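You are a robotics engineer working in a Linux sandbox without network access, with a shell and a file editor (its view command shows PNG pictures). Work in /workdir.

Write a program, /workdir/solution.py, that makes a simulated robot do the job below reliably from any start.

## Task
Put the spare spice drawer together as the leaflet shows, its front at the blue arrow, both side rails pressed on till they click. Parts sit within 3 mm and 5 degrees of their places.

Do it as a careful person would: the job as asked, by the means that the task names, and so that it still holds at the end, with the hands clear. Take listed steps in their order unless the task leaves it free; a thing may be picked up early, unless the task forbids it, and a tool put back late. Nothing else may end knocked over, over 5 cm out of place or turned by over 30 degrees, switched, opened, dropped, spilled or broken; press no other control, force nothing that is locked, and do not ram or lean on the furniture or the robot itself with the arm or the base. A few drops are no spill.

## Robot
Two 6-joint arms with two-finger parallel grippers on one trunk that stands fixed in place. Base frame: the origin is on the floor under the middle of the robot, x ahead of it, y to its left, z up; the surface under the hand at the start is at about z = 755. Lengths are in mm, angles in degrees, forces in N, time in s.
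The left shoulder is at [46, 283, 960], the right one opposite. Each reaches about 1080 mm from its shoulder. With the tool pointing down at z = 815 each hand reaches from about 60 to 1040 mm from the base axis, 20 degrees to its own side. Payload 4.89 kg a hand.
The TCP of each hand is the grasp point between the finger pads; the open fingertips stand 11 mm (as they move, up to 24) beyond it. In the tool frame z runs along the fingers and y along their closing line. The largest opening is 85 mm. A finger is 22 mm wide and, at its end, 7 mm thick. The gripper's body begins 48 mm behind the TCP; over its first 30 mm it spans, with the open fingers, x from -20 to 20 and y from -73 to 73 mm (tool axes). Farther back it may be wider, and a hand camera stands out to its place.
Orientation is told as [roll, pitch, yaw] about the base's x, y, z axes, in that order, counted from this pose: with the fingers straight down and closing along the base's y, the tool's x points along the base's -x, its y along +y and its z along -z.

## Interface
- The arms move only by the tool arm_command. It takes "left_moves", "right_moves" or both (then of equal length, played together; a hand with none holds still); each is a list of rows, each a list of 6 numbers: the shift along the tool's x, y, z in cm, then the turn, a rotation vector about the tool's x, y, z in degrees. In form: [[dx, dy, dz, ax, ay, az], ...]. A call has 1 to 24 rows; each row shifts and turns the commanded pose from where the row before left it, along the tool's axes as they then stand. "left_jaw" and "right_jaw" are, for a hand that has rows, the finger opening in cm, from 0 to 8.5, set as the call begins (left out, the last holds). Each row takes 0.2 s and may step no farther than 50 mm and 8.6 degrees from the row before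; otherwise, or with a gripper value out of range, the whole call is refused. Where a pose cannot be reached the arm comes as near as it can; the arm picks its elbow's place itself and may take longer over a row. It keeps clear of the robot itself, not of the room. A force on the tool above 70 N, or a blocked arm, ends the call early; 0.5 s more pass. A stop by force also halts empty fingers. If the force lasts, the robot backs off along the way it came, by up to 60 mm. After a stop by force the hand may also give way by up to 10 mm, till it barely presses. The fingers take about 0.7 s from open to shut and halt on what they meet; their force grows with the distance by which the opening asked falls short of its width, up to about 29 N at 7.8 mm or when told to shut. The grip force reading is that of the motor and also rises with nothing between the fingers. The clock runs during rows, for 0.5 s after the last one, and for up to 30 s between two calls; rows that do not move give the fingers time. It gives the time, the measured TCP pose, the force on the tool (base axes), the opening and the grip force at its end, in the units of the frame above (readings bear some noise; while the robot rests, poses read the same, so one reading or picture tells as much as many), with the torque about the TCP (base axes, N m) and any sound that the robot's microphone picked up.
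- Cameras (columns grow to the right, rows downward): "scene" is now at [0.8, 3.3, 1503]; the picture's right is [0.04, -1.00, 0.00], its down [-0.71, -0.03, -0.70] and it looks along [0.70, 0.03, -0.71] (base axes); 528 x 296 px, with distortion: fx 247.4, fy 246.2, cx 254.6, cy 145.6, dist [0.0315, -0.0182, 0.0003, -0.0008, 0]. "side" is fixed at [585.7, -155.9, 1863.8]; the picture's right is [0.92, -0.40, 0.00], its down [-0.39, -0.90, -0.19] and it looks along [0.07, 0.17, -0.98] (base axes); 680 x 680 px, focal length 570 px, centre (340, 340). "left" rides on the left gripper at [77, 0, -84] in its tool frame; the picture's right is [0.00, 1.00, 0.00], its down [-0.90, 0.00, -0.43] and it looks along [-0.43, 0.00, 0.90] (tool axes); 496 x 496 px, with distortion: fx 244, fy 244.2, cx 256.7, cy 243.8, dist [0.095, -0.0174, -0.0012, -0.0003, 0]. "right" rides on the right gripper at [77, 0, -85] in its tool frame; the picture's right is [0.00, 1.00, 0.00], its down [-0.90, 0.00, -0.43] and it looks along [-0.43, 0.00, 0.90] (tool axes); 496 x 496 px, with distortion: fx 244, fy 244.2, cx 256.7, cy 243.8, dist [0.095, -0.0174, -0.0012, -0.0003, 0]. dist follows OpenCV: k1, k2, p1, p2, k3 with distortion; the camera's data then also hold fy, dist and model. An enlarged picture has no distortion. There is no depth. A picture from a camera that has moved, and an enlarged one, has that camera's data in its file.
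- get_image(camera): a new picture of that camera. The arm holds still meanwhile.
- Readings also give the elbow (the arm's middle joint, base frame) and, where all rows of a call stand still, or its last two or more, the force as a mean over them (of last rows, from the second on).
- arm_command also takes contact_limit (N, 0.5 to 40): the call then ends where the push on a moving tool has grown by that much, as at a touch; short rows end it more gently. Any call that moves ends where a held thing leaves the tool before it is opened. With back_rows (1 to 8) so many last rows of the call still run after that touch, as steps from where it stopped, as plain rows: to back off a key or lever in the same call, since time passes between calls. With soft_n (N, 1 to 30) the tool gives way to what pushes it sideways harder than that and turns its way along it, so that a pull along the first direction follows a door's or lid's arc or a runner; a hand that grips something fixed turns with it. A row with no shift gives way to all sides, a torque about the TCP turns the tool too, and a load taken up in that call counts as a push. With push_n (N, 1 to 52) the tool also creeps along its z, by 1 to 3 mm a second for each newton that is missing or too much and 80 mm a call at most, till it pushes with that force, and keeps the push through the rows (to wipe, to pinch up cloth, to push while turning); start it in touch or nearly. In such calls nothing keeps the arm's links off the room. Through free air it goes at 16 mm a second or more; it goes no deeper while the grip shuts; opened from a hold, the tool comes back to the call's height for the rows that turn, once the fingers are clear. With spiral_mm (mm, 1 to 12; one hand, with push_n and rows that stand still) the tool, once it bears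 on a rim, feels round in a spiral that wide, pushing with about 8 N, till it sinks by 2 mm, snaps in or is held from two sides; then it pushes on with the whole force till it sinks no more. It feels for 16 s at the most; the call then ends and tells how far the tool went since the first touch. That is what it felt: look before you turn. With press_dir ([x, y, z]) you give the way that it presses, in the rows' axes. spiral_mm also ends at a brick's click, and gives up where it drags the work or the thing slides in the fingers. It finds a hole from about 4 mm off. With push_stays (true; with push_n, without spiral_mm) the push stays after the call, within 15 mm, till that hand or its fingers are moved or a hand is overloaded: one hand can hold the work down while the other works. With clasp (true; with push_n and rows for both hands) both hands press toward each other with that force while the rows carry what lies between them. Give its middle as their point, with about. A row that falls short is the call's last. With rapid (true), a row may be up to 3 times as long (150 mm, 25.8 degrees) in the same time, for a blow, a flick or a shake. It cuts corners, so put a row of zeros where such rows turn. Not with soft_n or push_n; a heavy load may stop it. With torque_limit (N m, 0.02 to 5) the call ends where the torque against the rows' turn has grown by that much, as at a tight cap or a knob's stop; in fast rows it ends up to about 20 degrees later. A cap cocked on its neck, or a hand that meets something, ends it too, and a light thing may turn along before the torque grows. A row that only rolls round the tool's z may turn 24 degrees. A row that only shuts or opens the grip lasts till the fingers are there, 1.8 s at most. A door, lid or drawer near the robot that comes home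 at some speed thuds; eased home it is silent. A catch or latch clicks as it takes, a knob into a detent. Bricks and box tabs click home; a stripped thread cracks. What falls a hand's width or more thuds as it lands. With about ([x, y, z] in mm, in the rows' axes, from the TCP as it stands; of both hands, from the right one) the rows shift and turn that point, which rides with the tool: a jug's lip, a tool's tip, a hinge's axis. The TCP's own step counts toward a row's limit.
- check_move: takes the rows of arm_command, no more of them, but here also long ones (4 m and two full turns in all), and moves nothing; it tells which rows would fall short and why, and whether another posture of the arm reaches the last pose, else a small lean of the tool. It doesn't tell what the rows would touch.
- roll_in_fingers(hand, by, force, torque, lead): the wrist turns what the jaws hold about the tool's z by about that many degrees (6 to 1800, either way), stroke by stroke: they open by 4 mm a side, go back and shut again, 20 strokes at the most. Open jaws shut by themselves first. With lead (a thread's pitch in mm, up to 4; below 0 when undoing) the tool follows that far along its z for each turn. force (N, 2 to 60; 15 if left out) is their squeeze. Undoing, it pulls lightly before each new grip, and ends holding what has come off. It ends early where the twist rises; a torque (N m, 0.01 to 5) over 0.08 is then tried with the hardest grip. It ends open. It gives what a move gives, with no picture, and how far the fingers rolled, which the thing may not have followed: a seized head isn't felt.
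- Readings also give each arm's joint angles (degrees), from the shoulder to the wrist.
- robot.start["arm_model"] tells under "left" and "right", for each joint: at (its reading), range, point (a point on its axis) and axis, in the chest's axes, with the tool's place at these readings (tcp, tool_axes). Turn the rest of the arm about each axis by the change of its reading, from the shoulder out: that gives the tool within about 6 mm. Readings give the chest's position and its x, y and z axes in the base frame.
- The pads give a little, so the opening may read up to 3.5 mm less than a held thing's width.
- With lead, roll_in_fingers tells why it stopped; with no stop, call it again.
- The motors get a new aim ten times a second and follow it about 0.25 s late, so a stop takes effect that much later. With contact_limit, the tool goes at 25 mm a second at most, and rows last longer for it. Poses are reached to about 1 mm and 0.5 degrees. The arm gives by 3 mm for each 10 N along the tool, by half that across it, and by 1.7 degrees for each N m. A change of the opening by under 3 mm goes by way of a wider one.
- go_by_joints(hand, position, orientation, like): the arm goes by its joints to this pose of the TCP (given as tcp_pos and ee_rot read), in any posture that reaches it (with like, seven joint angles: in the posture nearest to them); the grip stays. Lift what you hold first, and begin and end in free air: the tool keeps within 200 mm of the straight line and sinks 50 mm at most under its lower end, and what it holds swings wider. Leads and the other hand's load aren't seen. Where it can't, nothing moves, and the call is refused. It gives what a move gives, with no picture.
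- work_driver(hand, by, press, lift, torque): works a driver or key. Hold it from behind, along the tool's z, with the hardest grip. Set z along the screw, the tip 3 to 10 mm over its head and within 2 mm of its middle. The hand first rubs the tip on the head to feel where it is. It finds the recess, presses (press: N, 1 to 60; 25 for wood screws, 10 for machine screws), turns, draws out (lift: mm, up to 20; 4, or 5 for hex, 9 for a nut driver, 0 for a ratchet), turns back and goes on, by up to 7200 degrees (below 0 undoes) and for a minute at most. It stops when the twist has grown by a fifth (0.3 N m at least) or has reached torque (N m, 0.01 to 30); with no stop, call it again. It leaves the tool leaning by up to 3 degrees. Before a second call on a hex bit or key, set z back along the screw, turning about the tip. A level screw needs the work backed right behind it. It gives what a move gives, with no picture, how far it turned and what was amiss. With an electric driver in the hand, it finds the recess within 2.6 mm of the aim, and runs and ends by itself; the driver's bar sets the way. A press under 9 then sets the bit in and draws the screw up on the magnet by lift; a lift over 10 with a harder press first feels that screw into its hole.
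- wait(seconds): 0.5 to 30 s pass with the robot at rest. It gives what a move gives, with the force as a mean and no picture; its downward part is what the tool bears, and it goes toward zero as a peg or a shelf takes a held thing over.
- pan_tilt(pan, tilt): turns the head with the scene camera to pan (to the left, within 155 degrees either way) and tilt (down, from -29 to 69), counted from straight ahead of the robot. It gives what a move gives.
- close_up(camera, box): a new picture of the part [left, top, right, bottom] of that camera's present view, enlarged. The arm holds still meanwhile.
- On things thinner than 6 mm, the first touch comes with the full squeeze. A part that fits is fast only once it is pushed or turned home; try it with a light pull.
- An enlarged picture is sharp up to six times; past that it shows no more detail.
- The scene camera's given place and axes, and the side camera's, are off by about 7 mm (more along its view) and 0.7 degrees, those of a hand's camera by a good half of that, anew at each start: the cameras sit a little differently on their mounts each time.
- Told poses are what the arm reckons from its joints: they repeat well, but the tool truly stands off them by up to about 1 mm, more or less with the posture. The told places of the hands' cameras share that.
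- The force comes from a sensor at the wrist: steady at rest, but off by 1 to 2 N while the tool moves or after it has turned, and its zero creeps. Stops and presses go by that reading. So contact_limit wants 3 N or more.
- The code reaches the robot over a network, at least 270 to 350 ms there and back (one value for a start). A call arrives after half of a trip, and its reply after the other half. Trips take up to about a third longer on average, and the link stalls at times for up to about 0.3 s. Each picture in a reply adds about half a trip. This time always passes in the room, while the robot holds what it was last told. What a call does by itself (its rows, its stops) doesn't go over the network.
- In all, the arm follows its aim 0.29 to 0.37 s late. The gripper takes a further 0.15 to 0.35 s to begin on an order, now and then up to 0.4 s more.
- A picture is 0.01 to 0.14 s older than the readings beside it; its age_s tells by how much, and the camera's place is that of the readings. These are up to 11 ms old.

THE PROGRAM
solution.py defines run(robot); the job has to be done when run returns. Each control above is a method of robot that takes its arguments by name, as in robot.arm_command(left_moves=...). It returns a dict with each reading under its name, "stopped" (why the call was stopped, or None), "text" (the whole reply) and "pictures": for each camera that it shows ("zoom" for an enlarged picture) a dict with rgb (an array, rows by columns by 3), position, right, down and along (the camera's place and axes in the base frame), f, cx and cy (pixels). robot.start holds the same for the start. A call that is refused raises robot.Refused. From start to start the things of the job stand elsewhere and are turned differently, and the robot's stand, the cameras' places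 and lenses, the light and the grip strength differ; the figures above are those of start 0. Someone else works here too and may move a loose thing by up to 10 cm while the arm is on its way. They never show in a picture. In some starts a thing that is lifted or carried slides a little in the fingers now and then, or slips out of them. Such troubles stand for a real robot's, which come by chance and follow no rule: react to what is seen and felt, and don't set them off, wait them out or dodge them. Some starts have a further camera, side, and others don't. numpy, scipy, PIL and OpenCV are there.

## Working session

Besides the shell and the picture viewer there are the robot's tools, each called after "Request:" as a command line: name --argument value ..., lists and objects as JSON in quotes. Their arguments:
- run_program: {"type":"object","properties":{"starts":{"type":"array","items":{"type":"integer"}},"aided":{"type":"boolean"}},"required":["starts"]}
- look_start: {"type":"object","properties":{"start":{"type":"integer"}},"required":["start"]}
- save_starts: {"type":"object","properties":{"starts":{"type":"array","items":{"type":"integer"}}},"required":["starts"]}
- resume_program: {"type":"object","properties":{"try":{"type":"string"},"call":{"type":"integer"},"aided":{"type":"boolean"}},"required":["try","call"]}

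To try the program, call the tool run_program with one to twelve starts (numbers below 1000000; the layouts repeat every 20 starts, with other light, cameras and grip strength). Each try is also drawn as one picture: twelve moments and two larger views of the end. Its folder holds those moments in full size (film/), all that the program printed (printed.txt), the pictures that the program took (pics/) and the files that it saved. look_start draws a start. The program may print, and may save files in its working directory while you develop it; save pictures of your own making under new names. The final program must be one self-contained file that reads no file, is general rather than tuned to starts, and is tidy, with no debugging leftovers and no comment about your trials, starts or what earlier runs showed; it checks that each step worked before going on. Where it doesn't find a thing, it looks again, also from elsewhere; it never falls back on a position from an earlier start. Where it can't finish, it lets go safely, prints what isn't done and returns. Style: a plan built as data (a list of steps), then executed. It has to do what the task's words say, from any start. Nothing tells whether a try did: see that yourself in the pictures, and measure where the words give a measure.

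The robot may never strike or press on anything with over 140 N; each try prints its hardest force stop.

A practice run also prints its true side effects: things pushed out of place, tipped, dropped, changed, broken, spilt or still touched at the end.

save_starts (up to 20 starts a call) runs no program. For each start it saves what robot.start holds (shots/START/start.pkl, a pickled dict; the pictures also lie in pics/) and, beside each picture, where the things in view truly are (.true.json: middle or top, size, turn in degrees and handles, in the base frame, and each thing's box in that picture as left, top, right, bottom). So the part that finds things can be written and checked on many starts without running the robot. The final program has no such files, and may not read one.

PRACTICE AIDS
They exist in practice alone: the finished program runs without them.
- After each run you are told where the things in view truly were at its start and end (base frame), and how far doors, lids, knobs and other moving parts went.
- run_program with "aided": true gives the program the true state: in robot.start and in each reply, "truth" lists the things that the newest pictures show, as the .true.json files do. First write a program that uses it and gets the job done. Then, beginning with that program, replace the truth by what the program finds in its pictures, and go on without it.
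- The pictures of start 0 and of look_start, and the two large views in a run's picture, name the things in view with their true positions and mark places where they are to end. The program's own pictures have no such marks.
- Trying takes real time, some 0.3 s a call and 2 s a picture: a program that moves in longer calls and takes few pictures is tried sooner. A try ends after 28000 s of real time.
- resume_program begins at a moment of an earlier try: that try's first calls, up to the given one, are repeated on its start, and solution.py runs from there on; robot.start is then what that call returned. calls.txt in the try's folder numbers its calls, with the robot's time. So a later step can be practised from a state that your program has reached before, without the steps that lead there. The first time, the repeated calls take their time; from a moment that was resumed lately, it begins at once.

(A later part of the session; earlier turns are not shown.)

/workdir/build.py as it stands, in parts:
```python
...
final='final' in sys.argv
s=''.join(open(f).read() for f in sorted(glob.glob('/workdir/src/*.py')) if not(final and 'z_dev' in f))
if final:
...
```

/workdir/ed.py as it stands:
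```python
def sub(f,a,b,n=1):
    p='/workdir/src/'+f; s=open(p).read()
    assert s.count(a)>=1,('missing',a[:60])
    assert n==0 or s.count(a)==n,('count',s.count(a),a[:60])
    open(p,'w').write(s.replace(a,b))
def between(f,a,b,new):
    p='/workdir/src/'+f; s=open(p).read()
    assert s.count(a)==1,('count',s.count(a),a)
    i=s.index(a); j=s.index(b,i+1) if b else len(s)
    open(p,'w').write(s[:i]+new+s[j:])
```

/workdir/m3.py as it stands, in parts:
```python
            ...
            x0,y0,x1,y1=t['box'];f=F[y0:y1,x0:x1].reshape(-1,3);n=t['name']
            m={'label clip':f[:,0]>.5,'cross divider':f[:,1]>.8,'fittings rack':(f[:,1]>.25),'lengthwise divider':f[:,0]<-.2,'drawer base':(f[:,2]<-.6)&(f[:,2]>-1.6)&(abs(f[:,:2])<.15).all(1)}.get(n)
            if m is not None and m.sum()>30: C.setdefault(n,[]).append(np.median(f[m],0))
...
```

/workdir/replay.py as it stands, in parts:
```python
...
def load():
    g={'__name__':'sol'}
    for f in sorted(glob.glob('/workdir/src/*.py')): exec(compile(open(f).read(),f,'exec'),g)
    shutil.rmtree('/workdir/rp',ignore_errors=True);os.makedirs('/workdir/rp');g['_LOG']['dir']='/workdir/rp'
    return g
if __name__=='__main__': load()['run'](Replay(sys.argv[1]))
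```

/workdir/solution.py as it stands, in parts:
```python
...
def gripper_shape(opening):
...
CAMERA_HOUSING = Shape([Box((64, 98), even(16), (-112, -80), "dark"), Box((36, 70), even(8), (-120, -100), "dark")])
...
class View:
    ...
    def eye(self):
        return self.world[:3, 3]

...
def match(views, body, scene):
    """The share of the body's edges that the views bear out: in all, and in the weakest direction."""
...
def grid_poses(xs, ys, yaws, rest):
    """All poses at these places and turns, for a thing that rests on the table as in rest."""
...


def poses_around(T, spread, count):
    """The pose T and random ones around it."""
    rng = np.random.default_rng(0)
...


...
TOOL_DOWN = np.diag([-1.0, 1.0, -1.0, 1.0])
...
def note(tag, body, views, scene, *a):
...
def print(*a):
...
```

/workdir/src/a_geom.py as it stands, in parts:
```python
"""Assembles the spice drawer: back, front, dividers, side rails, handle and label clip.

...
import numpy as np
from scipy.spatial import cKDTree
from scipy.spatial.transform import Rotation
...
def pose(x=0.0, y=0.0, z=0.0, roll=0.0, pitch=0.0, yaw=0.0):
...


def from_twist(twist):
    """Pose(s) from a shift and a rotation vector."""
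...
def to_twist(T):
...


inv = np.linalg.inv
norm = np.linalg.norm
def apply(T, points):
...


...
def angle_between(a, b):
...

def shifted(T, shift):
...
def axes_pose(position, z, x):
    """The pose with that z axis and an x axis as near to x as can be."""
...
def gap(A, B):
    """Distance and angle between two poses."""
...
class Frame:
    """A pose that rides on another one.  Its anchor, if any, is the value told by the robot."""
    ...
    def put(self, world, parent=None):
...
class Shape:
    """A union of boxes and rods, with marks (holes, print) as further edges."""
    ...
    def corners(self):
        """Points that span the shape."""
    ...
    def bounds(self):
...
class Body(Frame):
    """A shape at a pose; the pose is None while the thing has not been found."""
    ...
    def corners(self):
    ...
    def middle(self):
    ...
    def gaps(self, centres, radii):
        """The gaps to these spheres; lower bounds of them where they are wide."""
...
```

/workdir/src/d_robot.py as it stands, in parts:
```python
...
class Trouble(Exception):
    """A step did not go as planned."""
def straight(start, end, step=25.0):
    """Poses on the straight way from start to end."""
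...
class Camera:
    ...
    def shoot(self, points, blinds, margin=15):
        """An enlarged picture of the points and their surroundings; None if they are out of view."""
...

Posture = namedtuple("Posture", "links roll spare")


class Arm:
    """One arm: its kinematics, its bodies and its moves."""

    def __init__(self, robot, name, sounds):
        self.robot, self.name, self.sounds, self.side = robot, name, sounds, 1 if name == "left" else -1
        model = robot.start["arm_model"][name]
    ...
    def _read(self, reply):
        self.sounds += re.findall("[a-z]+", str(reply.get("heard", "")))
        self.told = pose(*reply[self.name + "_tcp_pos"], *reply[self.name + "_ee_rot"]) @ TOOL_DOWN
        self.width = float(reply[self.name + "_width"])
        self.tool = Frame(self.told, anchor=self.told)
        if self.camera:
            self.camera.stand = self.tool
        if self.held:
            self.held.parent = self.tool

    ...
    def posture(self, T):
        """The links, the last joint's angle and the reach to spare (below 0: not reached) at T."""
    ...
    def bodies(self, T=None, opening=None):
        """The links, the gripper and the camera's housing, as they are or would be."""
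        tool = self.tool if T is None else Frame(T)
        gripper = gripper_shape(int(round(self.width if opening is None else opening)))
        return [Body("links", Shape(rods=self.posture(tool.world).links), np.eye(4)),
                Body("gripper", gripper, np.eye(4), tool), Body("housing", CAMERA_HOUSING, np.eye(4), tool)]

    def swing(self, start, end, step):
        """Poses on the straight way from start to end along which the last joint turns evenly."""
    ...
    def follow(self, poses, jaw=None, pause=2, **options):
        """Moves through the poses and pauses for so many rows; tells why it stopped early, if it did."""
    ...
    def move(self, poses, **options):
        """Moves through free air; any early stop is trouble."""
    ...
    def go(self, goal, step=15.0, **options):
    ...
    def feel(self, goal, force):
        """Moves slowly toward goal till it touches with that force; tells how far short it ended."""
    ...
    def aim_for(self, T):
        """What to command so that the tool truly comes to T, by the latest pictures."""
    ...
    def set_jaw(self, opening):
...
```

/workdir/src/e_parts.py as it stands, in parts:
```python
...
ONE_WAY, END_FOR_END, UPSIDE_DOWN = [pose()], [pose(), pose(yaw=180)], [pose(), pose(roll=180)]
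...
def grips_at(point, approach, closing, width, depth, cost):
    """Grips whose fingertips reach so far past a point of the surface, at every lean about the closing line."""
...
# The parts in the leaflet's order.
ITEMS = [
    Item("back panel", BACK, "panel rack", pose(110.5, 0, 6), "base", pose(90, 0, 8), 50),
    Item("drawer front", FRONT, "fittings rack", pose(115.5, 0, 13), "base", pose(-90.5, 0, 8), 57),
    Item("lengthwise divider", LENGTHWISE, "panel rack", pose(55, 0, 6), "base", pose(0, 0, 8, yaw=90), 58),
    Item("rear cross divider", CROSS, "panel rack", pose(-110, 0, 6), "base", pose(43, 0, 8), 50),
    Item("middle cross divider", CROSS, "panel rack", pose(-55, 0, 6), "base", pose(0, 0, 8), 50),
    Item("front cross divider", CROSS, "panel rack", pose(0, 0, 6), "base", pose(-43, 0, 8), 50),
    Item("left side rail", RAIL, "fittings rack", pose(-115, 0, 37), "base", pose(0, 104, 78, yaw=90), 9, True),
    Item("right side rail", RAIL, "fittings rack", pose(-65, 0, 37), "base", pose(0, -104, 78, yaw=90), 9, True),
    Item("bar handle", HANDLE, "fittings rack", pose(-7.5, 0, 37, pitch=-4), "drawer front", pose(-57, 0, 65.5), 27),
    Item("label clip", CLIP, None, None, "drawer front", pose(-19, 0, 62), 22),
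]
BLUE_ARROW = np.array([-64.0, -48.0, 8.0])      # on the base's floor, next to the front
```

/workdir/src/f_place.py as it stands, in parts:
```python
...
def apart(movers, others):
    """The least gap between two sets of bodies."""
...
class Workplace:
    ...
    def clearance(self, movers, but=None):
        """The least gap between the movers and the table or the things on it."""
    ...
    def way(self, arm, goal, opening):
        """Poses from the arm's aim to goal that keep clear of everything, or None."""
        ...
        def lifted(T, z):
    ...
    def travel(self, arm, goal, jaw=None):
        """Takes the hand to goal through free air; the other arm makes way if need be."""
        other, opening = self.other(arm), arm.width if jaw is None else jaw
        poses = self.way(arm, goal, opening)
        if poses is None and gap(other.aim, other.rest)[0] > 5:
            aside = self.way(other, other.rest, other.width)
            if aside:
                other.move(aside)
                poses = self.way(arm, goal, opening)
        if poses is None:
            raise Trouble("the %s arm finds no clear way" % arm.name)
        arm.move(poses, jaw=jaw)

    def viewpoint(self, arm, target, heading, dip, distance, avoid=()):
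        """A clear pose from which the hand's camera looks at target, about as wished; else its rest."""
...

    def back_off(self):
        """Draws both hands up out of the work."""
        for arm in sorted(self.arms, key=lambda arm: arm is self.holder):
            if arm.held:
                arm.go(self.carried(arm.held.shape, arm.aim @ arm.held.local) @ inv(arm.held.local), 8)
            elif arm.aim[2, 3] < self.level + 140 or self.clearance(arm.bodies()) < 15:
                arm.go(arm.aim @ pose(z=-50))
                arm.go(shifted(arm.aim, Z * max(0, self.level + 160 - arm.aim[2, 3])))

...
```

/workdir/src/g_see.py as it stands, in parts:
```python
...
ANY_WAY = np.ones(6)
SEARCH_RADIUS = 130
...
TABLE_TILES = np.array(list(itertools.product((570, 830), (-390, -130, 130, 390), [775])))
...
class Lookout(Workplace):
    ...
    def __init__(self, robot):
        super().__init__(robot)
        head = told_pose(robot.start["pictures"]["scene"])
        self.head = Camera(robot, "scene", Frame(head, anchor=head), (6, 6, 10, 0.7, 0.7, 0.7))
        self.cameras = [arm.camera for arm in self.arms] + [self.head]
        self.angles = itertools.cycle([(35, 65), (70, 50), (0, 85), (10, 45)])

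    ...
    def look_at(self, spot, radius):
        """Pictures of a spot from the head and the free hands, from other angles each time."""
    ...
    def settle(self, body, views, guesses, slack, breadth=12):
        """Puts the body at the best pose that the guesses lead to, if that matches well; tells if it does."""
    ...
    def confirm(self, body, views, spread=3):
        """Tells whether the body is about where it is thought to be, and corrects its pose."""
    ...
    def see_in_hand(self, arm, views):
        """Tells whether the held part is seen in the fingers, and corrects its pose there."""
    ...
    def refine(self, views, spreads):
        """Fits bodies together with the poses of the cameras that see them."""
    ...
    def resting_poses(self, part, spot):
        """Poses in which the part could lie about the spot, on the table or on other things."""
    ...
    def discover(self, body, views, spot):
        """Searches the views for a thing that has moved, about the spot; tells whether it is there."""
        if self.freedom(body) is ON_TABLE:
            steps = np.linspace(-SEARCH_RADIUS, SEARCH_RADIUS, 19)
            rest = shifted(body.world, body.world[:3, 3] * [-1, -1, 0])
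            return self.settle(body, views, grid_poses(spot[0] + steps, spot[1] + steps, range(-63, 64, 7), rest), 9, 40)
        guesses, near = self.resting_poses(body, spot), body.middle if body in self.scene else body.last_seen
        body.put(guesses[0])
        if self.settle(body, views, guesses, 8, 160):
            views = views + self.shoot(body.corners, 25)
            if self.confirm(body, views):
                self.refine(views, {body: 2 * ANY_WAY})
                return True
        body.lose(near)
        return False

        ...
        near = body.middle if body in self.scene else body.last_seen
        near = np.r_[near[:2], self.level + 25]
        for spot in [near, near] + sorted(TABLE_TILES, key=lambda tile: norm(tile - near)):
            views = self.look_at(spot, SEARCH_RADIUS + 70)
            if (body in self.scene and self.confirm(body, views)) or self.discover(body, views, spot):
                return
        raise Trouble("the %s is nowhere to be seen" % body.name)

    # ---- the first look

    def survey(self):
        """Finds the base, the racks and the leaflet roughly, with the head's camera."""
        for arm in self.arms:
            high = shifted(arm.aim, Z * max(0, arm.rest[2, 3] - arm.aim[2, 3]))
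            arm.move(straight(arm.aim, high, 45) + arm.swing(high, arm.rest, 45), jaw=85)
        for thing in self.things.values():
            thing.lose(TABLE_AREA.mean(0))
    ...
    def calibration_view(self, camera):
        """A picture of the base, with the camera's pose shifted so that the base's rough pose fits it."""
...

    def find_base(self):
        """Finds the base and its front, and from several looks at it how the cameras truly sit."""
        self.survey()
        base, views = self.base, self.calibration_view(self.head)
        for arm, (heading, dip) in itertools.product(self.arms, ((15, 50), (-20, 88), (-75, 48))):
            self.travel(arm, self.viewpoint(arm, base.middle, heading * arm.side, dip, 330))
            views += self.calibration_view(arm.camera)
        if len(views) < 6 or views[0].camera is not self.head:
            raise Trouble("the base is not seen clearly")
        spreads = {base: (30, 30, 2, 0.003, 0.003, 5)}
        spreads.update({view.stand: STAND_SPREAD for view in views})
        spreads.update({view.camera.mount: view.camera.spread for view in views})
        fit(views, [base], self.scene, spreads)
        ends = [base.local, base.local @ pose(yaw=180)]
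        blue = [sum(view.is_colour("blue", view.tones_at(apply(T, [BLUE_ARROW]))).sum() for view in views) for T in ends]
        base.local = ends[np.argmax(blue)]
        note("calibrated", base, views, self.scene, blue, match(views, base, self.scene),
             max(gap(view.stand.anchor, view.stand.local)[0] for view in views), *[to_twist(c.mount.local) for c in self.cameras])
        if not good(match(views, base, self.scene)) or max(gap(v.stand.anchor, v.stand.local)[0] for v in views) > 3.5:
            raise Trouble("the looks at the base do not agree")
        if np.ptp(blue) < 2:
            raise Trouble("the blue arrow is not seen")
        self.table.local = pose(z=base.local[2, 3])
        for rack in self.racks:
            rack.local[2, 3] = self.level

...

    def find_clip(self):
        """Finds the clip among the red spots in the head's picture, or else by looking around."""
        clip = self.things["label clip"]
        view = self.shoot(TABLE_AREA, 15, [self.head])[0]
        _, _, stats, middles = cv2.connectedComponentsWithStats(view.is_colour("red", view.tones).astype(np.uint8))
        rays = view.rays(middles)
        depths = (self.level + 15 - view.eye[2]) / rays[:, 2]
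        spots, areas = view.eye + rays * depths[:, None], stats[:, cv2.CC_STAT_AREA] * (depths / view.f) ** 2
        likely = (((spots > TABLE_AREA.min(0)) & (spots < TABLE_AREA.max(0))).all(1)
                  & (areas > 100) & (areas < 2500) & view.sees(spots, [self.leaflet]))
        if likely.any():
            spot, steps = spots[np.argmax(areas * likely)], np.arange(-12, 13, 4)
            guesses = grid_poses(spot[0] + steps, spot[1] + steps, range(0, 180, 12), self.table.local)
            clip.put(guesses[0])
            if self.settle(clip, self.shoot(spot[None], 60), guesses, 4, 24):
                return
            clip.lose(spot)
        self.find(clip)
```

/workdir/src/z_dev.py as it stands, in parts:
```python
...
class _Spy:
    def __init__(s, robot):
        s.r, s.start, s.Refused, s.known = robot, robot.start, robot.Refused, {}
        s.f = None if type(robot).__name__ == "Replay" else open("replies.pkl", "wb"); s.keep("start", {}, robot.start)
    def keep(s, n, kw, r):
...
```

```bash
cd /workdir && cat > src/h_hold.py <<'E'
# ---------------------------------------------------------------------------------- choosing holds

# A hold: the arm, the tool's pose in the part's frame, the part's width between the pads, and how
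# much wider the fingers stand before and after.
Hold = namedtuple("Hold", "arm tool width gape")
APPROACH = 55       # the hand comes to a part, and leaves it, over so far along the fingers
RELEASE = 8         # the fingers open by so much to let go


def cheapest(options, surcharge):
    """Of (cost, option) pairs, the option that costs least with its surcharge; None if all are endless."""
    best, least = None, np.inf
    for cost, option in sorted(options, key=lambda pair: pair[0]):
        if cost + 5 >= least:
            break
        cost += surcharge(option)
        if cost < least:
            best, least = option, cost
    return best


def present_hold(arm):
    return Hold(arm, inv(arm.held.local), arm.width, RELEASE)


def hands_fit(given, taken):
    """Whether two hands can hold a part together, and come and go."""
    return all(apart(hand_bodies(Frame(given.tool @ pose(z=-a)), given.width + given.gape),
                     hand_bodies(Frame(taken.tool @ pose(z=-b)), taken.width + taken.gape)) > 4
               for a, b in ((0, 0), (25, 0), (0, 25)))


class Planner(Lookout):
    """Works out how parts can be held and where they can be put."""

    def seats(self, item):
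        return [self.things[item.host].world @ item.seat @ turn for turn in item.kind.alike]

    def holds(self, kind, poses):
        """Costs and holds whose fingers point down well enough at all these poses of a part."""
        level = np.degrees(np.arctan2(poses[-1][2, 0], poses[-1][2, 2]))
        turns = [pose(pitch=level + turn) for turn in (0, -15, 15, -30, 30)] if kind.round else ONE_WAY
        for grip, turn in itertools.product(kind.grips, turns):
            tilts = [angle_between((T @ turn @ grip.tool)[:3, 2], -Z) for T in poses]
            if max(tilts) < 55:
                for arm, gape in itertools.product(self.arms, (18, 8)):
                    yield grip.cost + sum(tilts) / 2 - gape, Hold(arm, turn @ grip.tool, grip.width, gape)

    def strain(self, hold, part, T, gape):
        """How awkward it is to take or leave the part at pose T with that hold; endless if it can't be done."""
        arm, tool, carried = hold.arm, T @ hold.tool, self.carried(part.shape, T) @ hold.tool
        postures = [arm.posture(place) for place in (tool, tool @ pose(z=-APPROACH), carried)]
        spare, room = min(posture.spare for posture in postures), np.inf
        for place, extra in ((tool, gape), (tool, 0), (tool @ pose(z=-25), gape), (shifted(tool, 25 * Z), 0)):
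            if spare < 0 or room < 0.5:
                return np.inf
            room = min(room, self.clearance(arm.bodies(place, hold.width + extra), part))
        if room < 0.5 or apart(hand_bodies(Frame(tool), hold.width + 6), [Body("part", part.shape, T)]) < 0:
            return np.inf
        return (abs(postures[0].roll) / 25 + max(0, 40 - spare) / 4 + 6 * max(0, 5 - room)
                + max(0, -arm.side * tool[1, 3]) / 10)

    def pick_strain(self, hold, part):
        return self.strain(hold, part, part.world, hold.gape)

    def pick_hold(self, item):
        """The best hold to pick the part up with."""
        part = self.things[item.name]
        return cheapest(self.holds(item.kind, [part.world]), lambda hold: self.pick_strain(hold, part))

    def direct_hold(self, item):
        """The best hold that serves both to pick the part up and to seat it."""
        part = self.things[item.name]
        options = [(cost, (hold, seat)) for seat in self.seats(item)
                   for cost, hold in self.holds(item.kind, [part.world, seat])]
        best = cheapest(options, lambda o: self.pick_strain(o[0], part) + self.strain(o[0], part, o[1], RELEASE))
        return best and best[0]

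    def release_pose(self, item, hold):
        """The seat that suits the hold, and how far above it the fingers have to let the part slide on."""
        part = self.things[item.name]
        options = [(3 * height, (seat, height)) for seat in self.seats(item)
                   for height in range(0, max(1, item.travel - 19), 10)]
        return cheapest(options, lambda o: self.strain(hold, part, shifted(o[0], Z * o[1]), RELEASE))

    def way_out(self, part):
        """The shift that frees the part from under other things, so that it can be lifted."""
        others = [thing for thing in self.scene if thing is not part and thing not in self.racks]
        sideways = [pose(yaw=yaw)[:3, 0] * length + 3 * Z for length in (10, 25, 50) for yaw in range(0, 360, 45)]
        for shift in [0 * Z] + sideways:
            freed = shifted(part.world, shift)
            poses = straight(part.world, freed, 4) + straight(freed, self.carried(part.shape, freed), 4)
            if all(apart([Body("part", part.shape, T)], others) > -2 for T in poses):
                return shift
        raise Trouble("the %s is held down by other things" % part.name)

    def free_spots(self, part, avoid=()):
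        """Costs and points of the table between the things on it; the more room, the cheaper."""
        feet = np.vstack([thing.corners for thing in [self.base, self.leaflet] + self.racks])
        hull = ConvexHull(feet[feet[:, 2] < self.level + 20, :2]).equations
        spots = grid_poses(np.arange(450, 950, 20), np.arange(-400, 500, 20), [0], self.table.local)[:, :3, 3]
        room = np.min([thing.gaps(spots, np.zeros(len(spots))) for thing in self.scene + list(avoid)
                       if thing is not part], 0)
        inside = (spots[:, :2] @ hull[:, :2].T + hull[:, 2]).max(1) < -15
        costs = 2 * (80 - room).clip(min=0) + norm(spots - [600, 0, self.level], axis=1) / 10
        return sorted(zip(costs[inside], spots[inside]), key=lambda pair: pair[0])

    def free_place(self, arm, avoid=()):
        """The best pose on the table for the held part."""
        part, hold = arm.held, present_hold(arm)
        others = [thing for thing in self.scene if thing is not part] + list(avoid)
        resting = shifted(part.world, -np.r_[part.middle[:2], part.corners[:, 2].min()])
        options = [(cost + abs(yaw) / 10, pose(*spot, yaw=yaw) @ resting)
                   for cost, spot in self.free_spots(part, avoid) for yaw in range(-90, 91, 30)]

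        def surcharge(T):
            room = min(apart([Body("part", part.shape, shifted(T, Z * z))], others) for z in (0, 40))
            return np.inf if room < 8 else max(0, 40 - room) + self.strain(hold, part, T, RELEASE)

        place = cheapest(options, surcharge)
        if place is None:
            raise Trouble("there is no room to put the %s down" % part.name)
        return place

    def meeting(self, part, given, taken):
        """A pose of the part over the free table at which both hands can hold it, or None."""
        left, right = (hold.tool for hold in sorted((given, taken), key=lambda hold: -hold.arm.side))
        fork = axes_pose((left + right)[:3, 3] / 2, (left + right)[:3, 2], (right - left)[:3, 2])
        options = [(cost + rise / 4 + abs(yaw) / 4 - pitch / 4,
                    shifted(self.carried(part.shape, pose(*spot, pitch=pitch, yaw=yaw) @ axes_pose(0 * Z, -Z, Y) @ inv(fork)), Z * rise))
                   for cost, spot in self.free_spots(part)[:100:20]
                   for rise, pitch, yaw in itertools.product((10, 80), (0, -30), (0, -30, 30))]

        def surcharge(T):
            tools = [(hold.arm, T @ hold.tool @ pose(z=-back)) for back in (0, APPROACH) for hold in (given, taken)]
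            if min(arm.posture(tool).spare for arm, tool in tools) < 10:
                return np.inf
            bodies = [arm.bodies(tool, 60) for arm, tool in tools]
            room = min(self.clearance(sum(bodies, []), part), apart(bodies[0][:1], bodies[1]), apart(bodies[1][:1], bodies[0]))
            return np.inf if room < 20 else 0

        return cheapest(options, surcharge)

    def relay(self, item, firsts, strain):
        """The best of the first holds, a hold of the other hand that seats the part, and where they meet."""
        part = self.things[item.name]
        firsts = [(cost + strain(hold), hold) for cost, hold in firsts]
        lasts = [(cost + self.strain(hold, part, seat, RELEASE), hold) for seat in self.seats(item)
                 for cost, hold in self.holds(item.kind, [seat]) if hold.gape > RELEASE]
        firsts, lasts = ([pair for pair in pairs if pair[0] < np.inf] for pairs in (firsts, lasts))
        pairs = [(a + b, given, taken) for (a, given), (b, taken) in itertools.product(firsts, lasts)
                 if given.arm is not taken.arm and -0.7 < given.tool[:3, 2] @ taken.tool[:3, 2] < 0.85]
        for _, given, taken in sorted(pairs, key=lambda pair: pair[0])[:5000]:
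            if hands_fit(given, taken):
                T = self.meeting(part, given, taken)
                if T is not None:
                    return given, taken, T
        return None, None, None


E
cat > src/i_work.py <<'E'
# ---------------------------------------------------------------------------------- the work

HOVER = 7           # a part is lined up so far above its first touch
NUDGES = [(0, 0, 0), (-0.8, 0, 0), (0.8, 0, 0), (0, -0.8, 0), (0, 0.8, 0)]
BASE_SPREAD = (2, 2, 0.1, 0.02, 0.02, 1)
ATTEMPTS = 6


class Assembly(Planner):
    """Takes the parts and puts them together."""

    def __init__(self, robot):
        super().__init__(robot)
        self.clicked = set()

    # ---- checking

    def offset(self, item):
        """How far the middle of the part is from its place, and by what angle the part is turned."""
        part = self.things[item.name]
        seat = min(self.seats(item), key=lambda seat: gap(seat, part.world)[1])
        turn = to_twist(inv(seat) @ part.world)[3:] * [1, 0.4 if item.kind.round else 1, 1]
        return part.middle - apply(seat, part.shape.bounds.mean(0)), norm(turn)

    def is_at(self, item, height=0):
        """Whether the part is in its seat, or so far above it."""
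        shift, angle = self.offset(item)
        return norm(shift - Z * height) < 2.6 and angle < 3.5

    def sits_high(self, item):
        """Whether the part is in its guides, so that a push from above can bring it home."""
        shift, angle = self.offset(item)
        return norm(shift[:2]) < 2.6 and angle < 6 and -2.6 < shift[2] < item.travel - 4

    def listen(self, item):
        """Keeps track, by the sounds, of which parts have clicked and still hold."""
        for sound in self.sounds:
            if sound == "snap" and item.clicks:
                self.clicked.add(item.name)
            elif sound == "pop":
                self.clicked = self.clicked - {item.name} if item.name in self.clicked else set()
        self.sounds.clear()

    def watch(self, item, seat):
        """Measures where the base is, and where the part is in the fingers."""
        arm, part = self.holder, self.things[item.name]
        views = self.shoot(np.r_[part.corners, apply(seat, part.shape.corners)], 25)
        if not self.see_in_hand(arm, views):
            raise Trouble("the %s is not seen in the fingers" % part.name)
        if not self.confirm(self.base, views):
            raise Trouble("the base is not where it was")
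        self.refine(views, {self.things[item.host]: (0.5, 0.5, 0.2, 0.1, 0.5, 0.3), self.base: BASE_SPREAD,
                            part: 2 * ANY_WAY})
        note("watch", part, views, self.scene, match(views, part, self.scene), to_twist(inv(seat) @ part.world))

    # ---- handling

    def post_watcher(self, hold, poses):
        """Sets the other hand to watch the last of these poses of the part, out of the holder's way."""
        other = self.other(hold.arm)
        busy = [body for T in poses for rise in (0, 110) for body in hold.arm.bodies(shifted(T @ hold.tool, Z * rise), 30)]
        self.travel(other, self.viewpoint(other, poses[-1][:3, 3] + Z * 40, -70 * other.side, 42, 340, busy), 85)

    def grip(self, hold, part):
        """Goes in to the part from close by and shuts the fingers on it."""
        arm = hold.arm
        tool = arm.aim_for(part.world @ hold.tool)
        arm.go(tool @ pose(z=-40), jaw=hold.width + hold.gape)
        if arm.feel(tool, 8) > 3:
            raise Trouble("the fingers met something on their way to the %s" % part.name)
        arm.set_jaw(0)
        if not -3.5 < arm.width - hold.width < 2:
            arm.set_jaw(max(arm.width, hold.width) + hold.gape)
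            raise Trouble("the fingers did not close on the %s as they should" % part.name)
        self.other(arm).held, arm.held = None, part
        part.local, part.parent = inv(hold.tool), arm.tool

    def let_go(self, arm):
        """Opens the fingers and draws the hand back."""
        if arm.held:
            arm.held.put(arm.held.world)
            arm.held = None
        arm.set_jaw(arm.width + RELEASE)
        arm.go(arm.aim @ pose(z=-APPROACH))

    def pick_up(self, item, hold):
        if hold is None:
            raise Trouble("no grip on the %s serves" % item.name)
        arm, part = hold.arm, self.things[item.name]
        note("hold", None, [], [], item.name, arm.name, hold.gape, to_twist(hold.tool))
        self.travel(arm, part.world @ hold.tool @ pose(z=-APPROACH), max(30, hold.width + hold.gape))
        self.post_watcher(hold, [part.world, min(self.seats(item), key=lambda T: self.strain(hold, part, T, RELEASE))])
        views = self.shoot(part.corners, 20)
        if not self.confirm(part, views):
            raise Trouble("the %s is not where it was" % part.name)
        self.refine(views, {part: 3 * ANY_WAY})
        shift = self.way_out(part)
        self.grip(hold, part)
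        if shift.any():
            arm.feel(shifted(arm.aim, shift), 8)
        self.lift(arm)

    def set_down(self, arm, avoid=()):
        """Puts the held part down on a free place of the table."""
        part, place = arm.held, self.free_place(arm, avoid)
        self.travel(arm, self.carried(part.shape, place) @ inv(part.local))
        arm.feel(shifted(place, -2 * Z) @ inv(part.local), 5)
        self.let_go(arm)

    def hand_over(self, item):
        """Passes the part to the other hand, in a hold that can seat it; failing that, puts it down."""
        giver, part = self.holder, self.things[item.name]
        given, taken, T = self.relay(item, [(0, present_hold(giver))], lambda hold: 0)
        if given is None:
            self.set_down(giver)
            raise Trouble("the %s has to be gripped anew" % part.name)
        note("relay", None, [], [], item.name, giver.name, to_twist(given.tool), to_twist(taken.tool), to_twist(T))
        self.travel(taken.arm, taken.arm.rest)
        self.travel(giver, T @ given.tool)
        self.travel(taken.arm, T @ taken.tool @ pose(z=-APPROACH), max(30, taken.width + taken.gape))
        views = self.shoot(part.corners, 30)
        if not self.see_in_hand(giver, views):
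            raise Trouble("the %s is not seen in the fingers" % part.name)
        self.refine(views, {part: 2 * ANY_WAY})
        if not hands_fit(present_hold(giver), taken):
            raise Trouble("the %s has slid in the fingers" % part.name)
        self.grip(taken, part)
        self.let_go(giver)
        self.travel(giver, giver.rest, 85)

    # ---- seating

    def line_up(self, item, seat, nudge):
        """Brings the held part to just over its seat, by sight; gives the seat as last seen."""
        arm, part = self.holder, self.things[item.name]
        for tolerance in (1.0, 1.0, 1.0, 1.3, 1.6, 2.0):
            self.watch(item, seat)
            seat = min(self.seats(item), key=lambda T: gap(T, seat)[1])
            hover = shifted(seat @ pose(*nudge), Z * (item.travel + HOVER))
            if (abs(part.corners - apply(hover, part.shape.corners)) < tolerance * np.array([1, 1, 2.5])).all():
                return seat
            arm.go(arm.aim_for(hover @ inv(part.local)), 10)
        raise Trouble("the %s does not line up with its seat" % part.name)

    def push_down(self, item, seat, height):
        """Feels the held part down to that height over its seat; tells whether it got there."""
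        arm = self.holder
        stages = [item.travel - 10] if item.kind.round and item.travel > 20 else []
        for stage in stages + [height]:
            beyond = 0 if stage else 2.5 if item.clicks else 1
            short = arm.feel(shifted(arm.aim, Z * (stage - beyond - self.offset(item)[0][2])), 8)
            note("pushed", None, [], [], stage, short, *self.sounds)
            self.listen(item)
            if item.name in self.clicked:
                return True
            self.watch(item, seat)
            if not (self.is_at(item, stage) or short < 6 and self.sits_high(item)):
                return False
        return True

    def insert(self, item):
        """Slides the held part into its seat and lets go, or changes hands if the hold doesn't serve."""
        arm, part = self.holder, self.things[item.name]
        release = self.release_pose(item, present_hold(arm))
        if release is None:
            return self.hand_over(item)
        seat = release[0]
        self.post_watcher(present_hold(arm), [seat])
        self.travel(arm, self.carried(part.shape, seat) @ inv(part.local))
        for nudge in NUDGES:
            seat = self.line_up(item, seat, nudge)
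            release = self.release_pose(item, present_hold(arm))
            if release is None or gap(release[0], seat)[1] > 90:
                return self.lift(arm)
            above = arm.aim
            if self.push_down(item, seat, release[1]):
                self.let_go(arm)
                return self.see_seated(item, seat)
            arm.go(shifted(arm.aim, Z * (above - arm.aim)[2, 3]), 8)
        raise Trouble("the %s does not go down into its seat" % part.name)

    def see_seated(self, item, seat):
        """Measures where the part has come to rest."""
        part = self.things[item.name]
        part.put(seat, self.things[item.host])
        views = self.shoot(part.corners, 25)
        self.refine(views, {self.base: BASE_SPREAD})
        guesses = np.array([shifted(seat, Z * z) for z in range(item.travel)])
        if not self.settle(part, views, guesses, 2):
            raise Trouble("the %s is not seen in its seat" % part.name)
        note("seated", None, [], [], *self.offset(item))

    def press(self, item):
        """Presses the part home with the shut fingertips."""
        part = self.things[item.name]
        T = min((part.world @ turn for turn in item.kind.alike), key=lambda T: -T[2, 2])
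        options = [(grip.cost, Hold(arm, grip.tool, 0, 0))
                   for grip in grips_at(item.kind.top + 5 * Z, -Z, X, 0, 0, 0) for arm in self.arms]
        hold = cheapest(options, lambda hold: self.strain(hold, part, T, 0))
        if hold is None:
            raise Trouble("no hand can press on the %s" % part.name)
        arm, tool = hold.arm, T @ hold.tool
        self.travel(arm, tool @ pose(z=-APPROACH), 0)
        self.post_watcher(hold, [T])
        arm.go(shifted(tool, 3 * Z))
        arm.feel(shifted(tool, -Z * (10 + self.offset(item)[0][2])), 14)
        arm.go(tool @ pose(z=-APPROACH))
        arm.set_jaw(40)
        self.see_seated(item, self.seats(item)[0])
        if item.clicks and self.offset(item)[0][2] < 1.2:
            self.clicked.add(item.name)

    # ---- the steps

    def mount(self, name):
        """Brings a part home from wherever it is."""
        item, part, presses = ITEMS[name], self.things[name], 0
        for _ in range(8):
            self.listen(item)
            if self.holder:
                self.insert(item)
            elif self.is_at(item) and item.clicks == (name in self.clicked):
                part.put(part.world, self.things[item.host])
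                return
            elif self.sits_high(item) and presses < 2:
                presses += 1
                self.press(item)
            else:
                firsts = self.holds(item.kind, [part.world])
                self.pick_up(item, self.direct_hold(item)
                             or self.relay(item, firsts, lambda hold: self.pick_strain(hold, part))[0])
        raise Trouble("the %s does not go home" % name)

    def clear_away(self, name):
        """Moves a part aside if it lies where the drawer's front and handle would cover it."""
        part, front, handle = self.things[name], ITEMS["drawer front"], ITEMS["bar handle"]
        future = [Body("front", front.kind.shape, self.seats(front)[0]),
                  Body("handle", handle.kind.shape, shifted(self.seats(front)[0] @ handle.seat, -60 * Z))]
        if not self.holder and apart([part], future) < 35:
            self.pick_up(ITEMS[name], self.pick_hold(ITEMS[name]))
        if self.holder:
            self.check_hand()
            self.set_down(self.holder, future)
            if not self.confirm(part, self.shoot(part.corners, 40), 10):
                raise Trouble("the %s is not where it was put" % name)

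    def look_over(self, name):
        """Measures all parts of the drawer once more, with the hands clear."""
        self.back_off()
        views = self.look_at(self.things[name].middle, 170)
        if not self.confirm(self.things[name], views):
            raise Trouble("the %s is not where it was" % name)
        for item in ITEMS.values():
            if not self.confirm(self.things[item.name], views):
                self.locate(item.name)
            note("final", None, [], [], item.name, *self.offset(item))

    # ---- recovering

    def locate(self, name):
        """Finds a thing again; a part may also have dropped into its seat or back into its rack."""
        item = ITEMS.get(name)
        places = [(item.host, item.seat), (item.rack, item.slot)] if item else []
        self.find(self.things[name], [self.things[host].world @ T for host, T in places if host])

    def check_hand(self):
        """Measures how the held part lies in the fingers; puts it down if that can't be seen."""
        arm = self.holder
        if not any(self.see_in_hand(arm, self.look_at(arm.held.middle, 140)) for _ in range(2)):
            self.set_down(arm)
            raise Trouble("the held part could not be made out")

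    def take_stock(self, name):
        """Draws the hands back and sees where things are now."""
        self.park()
        if self.calibrated:
            for thing in [self.base] + self.racks:
                if not self.confirm(thing, self.shoot(thing.corners, 30)):
                    self.locate(thing.name)
            if self.holder:
                self.check_hand()
            elif name in ITEMS:
                self.locate(name)

    def withdraw(self, name=None):
        """Puts down what is still held and takes the hands away."""
        self.park()
        if self.holder:
            self.set_down(self.holder)
            self.park()

    def carry_out(self, step):
        """Tries a step till it has worked; tells whether it did."""
        for attempt in range(ATTEMPTS):
            try:
                if attempt and step.thing:
                    self.take_stock(step.thing)
                step.action(self, step.thing)
                return True
            except (Trouble, self.robot.Refused) as trouble:
                print("While trying to %s: %s" % (step.goal, trouble))
        return False


# ---------------------------------------------------------------------------------- the plan

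Step = namedtuple("Step", "goal action thing")
PLAN = [
    Step("find the base and its blue arrow", Assembly.find_base, "base"),
    Step("find the parts on the panel rack", Assembly.inspect_rack, "panel rack"),
    Step("find the parts on the fittings rack", Assembly.inspect_rack, "fittings rack"),
    Step("find the label clip", Assembly.find_clip, "label clip"),
    Step("keep the label clip within reach", Assembly.clear_away, "label clip"),
    *[Step("fit the " + name, Assembly.mount, name) for name in ITEMS],
    Step("look the drawer over", Assembly.look_over, "base"),
    *[Step("make sure that the %s is still home" % name, Assembly.mount, name) for name in ITEMS],
]


def run(robot):
    job = Assembly(robot)
    left = list(itertools.dropwhile(job.carry_out, PLAN))
    job.carry_out(Step("take the hands away", Assembly.withdraw, None))
    print("Not done: " + "; ".join(step.goal for step in left) if left else "The drawer is put together.")
E
python3 - <<'E'
from ed import *
sub('a_geom.py','from scipy.spatial import cKDTree','from scipy.spatial import ConvexHull, cKDTree')
sub('d_robot.py','''        gripper = gripper_shape(int(round(self.width if opening is None else opening)))
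        return [Body("links", Shape(rods=self.posture(tool.world).links), np.eye(4)),
                Body("gripper", gripper, np.eye(4), tool), Body("housing", CAMERA_HOUSING, np.eye(4), tool)]
''','''        links = Body("links", Shape(rods=self.posture(tool.world).links), np.eye(4))
        return [links] + hand_bodies(tool, self.width if opening is None else opening)
''')
sub('d_robot.py','''Posture = namedtuple("Posture", "links roll spare")

''','''Posture = namedtuple("Posture", "links roll spare")


def hand_bodies(tool, opening):
    return [Body("gripper", gripper_shape(int(round(opening))), np.eye(4), tool),
            Body("housing", CAMERA_HOUSING, np.eye(4), tool)]

''')
sub('e_parts.py','ITEMS = [\n','ITEMS = {item.name: item for item in [\n')
sub('e_parts.py','pose(-19, 0, 62), 22),\n]','pose(-19, 0, 62), 22),\n]}')
between('f_place.py','    def back_off(self):',None,'''    def lift(self, arm):
        """Raises the held part straight up to the height at which it is carried."""
        arm.go(self.carried(arm.held.shape, arm.aim @ arm.held.local) @ inv(arm.held.local), 10)

    def back_off(self):
        """Draws both hands up out of the work."""
        for arm in sorted(self.arms, key=lambda arm: arm is self.holder):
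            if arm.held:
                self.lift(arm)
            elif arm.aim[2, 3] < self.level + 140 or self.clearance(arm.bodies()) < 15:
                arm.follow(straight(arm.aim, arm.aim @ pose(z=-50), 15), pause=0)
                arm.follow(straight(arm.aim, shifted(arm.aim, Z * max(0, self.level + 160 - arm.aim[2, 3]))))

    def park(self):
        """Takes the empty hands to their rest."""
        self.back_off()
        for arm in self.arms:
            if not arm.held:
                self.travel(arm, arm.rest, 85)


''')
sub('f_place.py','''        other, opening = self.other(arm), arm.width if jaw is None else jaw
        poses = self.way(arm, goal, opening)
        if poses is None and gap(other.aim, other.rest)[0] > 5:
''','''        other, opening = self.other(arm), arm.width if jaw is None else jaw
        if max(*gap(arm.aim, goal), abs(opening - arm.width)) < 3:
            return
        poses = self.way(arm, goal, opening)
        if poses is None and not other.held and gap(other.aim, other.rest)[0] > 5:
''')
between('g_see.py','        guesses, near = self.resting_poses(body, spot)','    # ---- the first look','''        return self.try_place(body, views, self.resting_poses(body, spot), 8, 160)

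    def try_place(self, part, views, guesses, slack, breadth=12):
        """Tells whether the guesses lead to the part, and moves it there if a closer look bears that out."""
        before = part.local, part.parent
        part.put(guesses[0])
        if self.settle(part, views, guesses, slack, breadth):
            views = views + self.shoot(part.corners, 25)
            if self.confirm(part, views):
                self.refine(views, {part: 2 * ANY_WAY})
                return True
        part.local, part.parent = before
        return False

    def find(self, body, likely=()):
        """Looks for a thing at its last pose and the likely ones, around there, and then all over the table."""
        near = np.r_[(body.middle if body in self.scene else body.last_seen)[:2], self.level + 25]
        for spot in [near, near] + sorted(TABLE_TILES, key=lambda tile: norm(tile - near)):
            views = self.look_at(spot, SEARCH_RADIUS + 70)
            places = [poses_around(T, 2 * ANY_WAY, 500) for T in likely if norm(T[:3, 3] - spot) < SEARCH_RADIUS + 70]
            if (body in self.scene and self.confirm(body, views)
                    or any(self.try_place(body, views, guesses, 2) for guesses in places)
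                    or self.discover(body, views, spot)):
                return
        raise Trouble("the %s is nowhere to be seen" % body.name)

''')
sub('g_see.py','''        self.angles = itertools''','''        self.calibrated = False
        self.angles = itertools''')
sub('g_see.py','def find_base(self):','def find_base(self, name):')
sub('g_see.py','base, views = self.base, self.calibration_view(self.head)','base, views = self.things[name], self.calibration_view(self.head)')
sub('g_see.py','''        self.table.local = pose(z=base.local[2, 3])
''','''        self.calibrated, self.table.local = True, pose(z=base.local[2, 3])
''')
sub('g_see.py','def find_clip(self):','def find_clip(self, name):')
sub('g_see.py','clip = self.things["label clip"]','clip = self.things[name]')
E
python3 build.py && OPENBLAS_NUM_THREADS=1 python3 -c "
import time;t=time.time()
import solution as s;print(time.time()-t,[len(i.kind.grips) for i in s.ITEMS.values()])"; cat devlib.py | head -60
```

```text
1934 lines
1.9684274196624756 [918, 648, 972, 972, 972, 972, 864, 864, 864, 720]
import pickle,sys
from PIL import Image, ImageDraw
for _f in ('a_geom','b_models','c_vision'): exec(open(f'/workdir/src/{_f}.py').read())
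np.set_printoptions(precision=2,suppress=True,linewidth=170)
def overlay(view,bodies,scene,name='',k=1,slack=0.35,gain=1.4):
    im=(255*(view.rgb/255)**(1/gain)).astype(np.uint8)
    im=cv2.resize(im,None,fx=k,fy=k,interpolation=cv2.INTER_CUBIC)
    for b in bodies:
        t=Trace(view,b,scene,2)
        if not t.count: continue
        way,trust=t.misfit(slack)
        for p,tr in zip(t.pixels,trust):
            cv2.circle(im,tuple(int(x) for x in np.round(((p+.5)*k-.5)*16)),12,(0,255,0) if tr>.5 else (255,0,0),-1,cv2.LINE_AA,4)
    cv2.putText(im,name,(3,12),cv2.FONT_HERSHEY_PLAIN,1,(255,255,0))
    return im
def sheet(ims,out,cols=4):
    h=max(i.shape[0] for i in ims);w=max(i.shape[1] for i in ims)
    W=np.zeros((h*((len(ims)+cols-1)//cols),w*min(cols,len(ims)),3),np.uint8)
    for k,i in enumerate(ims): W[(k//cols)*h:(k//cols)*h+i.shape[0],(k%cols)*w:(k%cols)*w+i.shape[1]]=i
    Image.fromarray(W).save(out)
def rpy(T): return np.r_[T[:3,3],Rotation.from_matrix(T[:3,:3]).as_euler('xyz',degrees=True)]
def edge_report(traces,body,minw=6,sym=True):
    """least squares shift of every distinct box coordinate"""
    sh=body.shape; keys=[]
    for a in range(3):
        for v in sorted(set(np.round(np.r_[sh.low[:,a],sh.high[:,a]],2))): keys.append((a,v))
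    rows=[];y=[];w=[]
    for t in traces:
        if t.body is not body: continue
        way,trust=t.misfit(0.8); J=t.leverage([body])[:,:3]
        A=np.stack([J[:,a]*(abs(t.local[:,a]-v)<0.01) for a,v in keys],1)
        rows.append(A);y.append(way);w.append(trust*(t.weight*np.bincount(t.numbers)[t.numbers]**.5)/(1+(t.scale/.3)**2))
    A=np.vstack(rows);y=np.concatenate(y);w=np.concatenate(w)
    H=A.T*w@A; d=np.linalg.solve(H+np.eye(len(keys))*.05,A.T*w@y)
    for a in range(3): print(body.name,'xyz'[a],' '.join('%g>%.2f(%d)'%(v,v+d[i],H[i,i]) for i,(aa,v) in enumerate(keys) if aa==a and H[i,i]>0.5))
def load_views(P,names,mount):
    stands={};V={}
    for n in names:
        st=[s for s in stands.values() if norm(s.local[:3,3]-P[n]['position'])<3]
        st=st[0] if st else stands.setdefault(n,Frame(told_pose(P[n])))
        V[n]=View(P[n],Frame(inv(st.local)@told_pose(P[n]),st),mount)
    return V,stands
def fit_dims(views,bodies,scene,make,dims,pri,slacks=(1.5,1,.7,.5,.35,.35)):
    keys=list(dims)
    for sl in slacks:
        for b in bodies: b.shape=make(**dims)
        fit(views,[b for b in scene if b in pri or b in bodies],scene,pri,slacks=(sl,))
        alt=[make(**{**dims,k:dims[k]+1e-3}) for k in keys]
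        n=len(keys);free=[b for b in bodies if b in pri];H=np.diag(np.r_[np.ones(n)*.02,np.concatenate([1/np.array(pri[b],float)**2 for b in free]+[[]])]);g=np.zeros(len(H))
        for v in views:
            for b in bodies:
                t=Trace(v,b,scene,3*sl)
                if not t.count: continue
                way,trust=t.misfit(sl);J=t.leverage([b])[:,:3];e=apply(inv(b.world),v.eye);p0=b.shape.outline(e)[0]
                A=[]
                for s in alt:
                    p=s.outline(e)[0]
                    A.append(((p-p0)[t.index]*J).sum(1)*1e3 if p.shape==p0.shape else np.zeros(t.count))
                A=np.c_[np.array(A).T,t.leverage(free)] if free else np.array(A).T
                w=trust*t.weight/(.1**2+(.5*t.scale)**2)
```

```bash
cd /workdir && cat > fake.py <<'E'
"""Planner test with a kinematic stand-in: python3 fake.py START... [drop=NAME:pitch:yaw:dx:dy]"""
import os;os.environ['OPENBLAS_NUM_THREADS']='1'
import sys,glob,pickle,json,time,numpy as np
g={'__name__':'sol'}
for f in sorted(glob.glob('/workdir/src/*.py')):
    if 'z_dev' not in f: exec(compile(open(f).read(),f,'exec'),g)
globals().update({k:v for k,v in g.items() if not k.startswith('__')})
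np.set_printoptions(precision=0,suppress=True,linewidth=200)
OUT=[]
def _note(tag,body,views,scene,*a):
    if tag=='hold':
        T=from_twist(a[3]);z=T[:3,2]
        OUT.append('%s:%s%s y%d l%d t%d'%(a[0][:2],a[1][0].upper(),'' if a[2]>8 else '!',apply(T,[0,0,15])[1],np.degrees(np.arcsin(z[1])),np.degrees(np.arctan2(z[0],-z[2]))))
    if tag=='relay': OUT.append('RELAY(%d)'%angle_between(from_twist(a[2])[:3,2],from_twist(a[3])[:3,2]))
g['note']=_note
g['print']=lambda *a:OUT.append('<<'+' '.join(map(str,a))[:110]+'>>')
def truth(s):
    d={}
    for c in ('scene','side','left','right'):
        p=f'/workdir/shots/{s}/pics/000_{c}.true.json'
        if os.path.exists(p):
            for t in json.load(open(p))['things']:
                if not any(o['centre']==t['centre'] for o in d.setdefault(t['name'],[])): d[t['name']].append(t)
    return d
class Fake:
    class Refused(Exception): pass
    def __init__(s,start):
        s.start=pickle.load(open(f'/workdir/shots/{start}/start.pkl','rb'));s.r=dict(s.start);s.calls=0;s.rows=0
        s.T={h:pose(*s.r[h+'_tcp_pos'],*s.r[h+'_ee_rot'])@TOOL_DOWN for h in ('left','right')};s.meet=0
    def arm_command(s,**k):
        s.calls+=1
        for h in s.T:
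            if h+'_moves' in k:
                assert 1<=len(k[h+'_moves'])<=24
                for r in k[h+'_moves']:
                    assert norm(r[:3])<=5 and norm(r[3:])<=8.6,r
                    s.T[h]=s.T[h]@from_twist(np.array(r)*[10,10,10,1,1,1]);s.rows+=1
                if h+'_jaw' in k: s.r[h+'_width']=k[h+'_jaw']*10 or s.meet
                s.r[h+'_tcp_pos']=s.T[h][:3,3].tolist();s.r[h+'_ee_rot']=Rotation.from_matrix((s.T[h]@TOOL_DOWN)[:3,:3]).as_euler('xyz',degrees=True)
        return {**s.r,'stopped':None}
class Job(Assembly):
    def setup(s,n):
        d=truth(n);T=s.things
        def put(b,t,dy):
            R=pose(yaw=t['yaw']+dy);b.put(shifted(R,t['centre']-apply(R,b.shape.bounds.mean(0))))
        put(s.base,d['drawer base'][0],90);put(s.racks[1],d['fittings rack'][0],90);put(s.racks[0],d['panel rack'][0],90);put(T['label clip'],d['label clip'][0],90)
        L=d['leaflet'][0] if 'leaflet' in d else {'centre':[s.base.middle[0]+245,s.base.middle[1]+180,888],'yaw':-90}
        R=pose(pitch=30,yaw=L['yaw']+90);s.leaflet.put(shifted(R,L['centre']-apply(R,[22,0,165])))
        for i in ITEMS.values():
            if i.rack: T[i.name].local,T[i.name].parent=i.slot,T[i.rack]
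        rails=[T['left side rail'],T['right side rail']]
        for t in d.get('side rail',[]):
            if min(norm(r.middle-t['centre']) for r in rails)>4:
                r=max(rails,key=lambda r:min(norm(r.middle-u['centre']) for u in d['side rail']));put(r,t,0);OUT.append('loose')
        s.calibrated=True
        for a in s.arms: a.move(a.swing(a.aim,a.rest,45),jaw=85)
    def shoot(s,*a): return []
    def confirm(s,*a): return True
    see_in_hand=refine=settle=confirm
    def grip(s,hold,part):
        s.robot.meet=hold.width;super().grip(hold,part);s.robot.meet=0
    def push_down(s,item,*a):
        if item.clicks: s.sounds.append('snap')
        return super().push_down(item,*a)
    def viewpoint(s,arm,*a):
        T=super().viewpoint(arm,*a)
        if T is arm.rest: OUT.append('NOVIEW')
        return T
    def set_down(s,arm,*a):
        p=arm.held;super().set_down(arm,*a);OUT.append('DOWN%s'%p.middle)
if __name__=='__main__':
    for n in map(int,sys.argv[1:]):
        t=time.time();OUT.clear();j=Job(Fake(n));j.setup(n);g['ATTEMPTS']=1
        for st in PLAN[4:]:
            if not j.carry_out(st): break
        j.carry_out(Step('w',Assembly.withdraw,None))
        print(n,'%ds c%d r%d'%(time.time()-t,j.robot.calls,j.robot.rows),' | '.join(OUT).replace(' y0','').replace(' l0','').replace(' t0','').replace('<<The drawer is put together.>>',''),flush=True)
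E
(python3 fake.py 0 1 2 3 4 5 6 7 8 9 > /tmp/a.txt 2>&1 &) ; timeout 550 python3 fake.py 10 11 12 13 14 15 16 17 18 19 2>&1 | tail -20; cat /tmp/a.txt | tail -20
```

```text
Traceback (most recent call last):
  File "/workdir/fake.py", line 73, in <module>
    t=time.time();OUT.clear();j=Job(Fake(n));j.setup(n);g['ATTEMPTS']=1
                                ~~~^^^^^^^^^
  File "/workdir/src/i_work.py", line 13, in __init__
    super().__init__(robot)
    ~~~~~~~~~~~~~~~~^^^^^^^
  File "/workdir/src/g_see.py", line 22, in __init__
    super().__init__(robot)
    ~~~~~~~~~~~~~~~~^^^^^^^
  File "/workdir/src/f_place.py", line 26, in __init__
    shapes.update({item.name: item.kind.shape for item in ITEMS})
                   ^^^^^^^^^
AttributeError: 'str' object has no attribute 'name'
Traceback (most recent call last):
  File "/workdir/fake.py", line 73, in <module>
    t=time.time();OUT.clear();j=Job(Fake(n));j.setup(n);g['ATTEMPTS']=1
                                ~~~^^^^^^^^^
  File "/workdir/src/i_work.py", line 13, in __init__
    super().__init__(robot)
    ~~~~~~~~~~~~~~~~^^^^^^^
  File "/workdir/src/g_see.py", line 22, in __init__
    super().__init__(robot)
    ~~~~~~~~~~~~~~~~^^^^^^^
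  File "/workdir/src/f_place.py", line 26, in __init__
    shapes.update({item.name: item.kind.shape for item in ITEMS})
                   ^^^^^^^^^
AttributeError: 'str' object has no attribute 'name'
```

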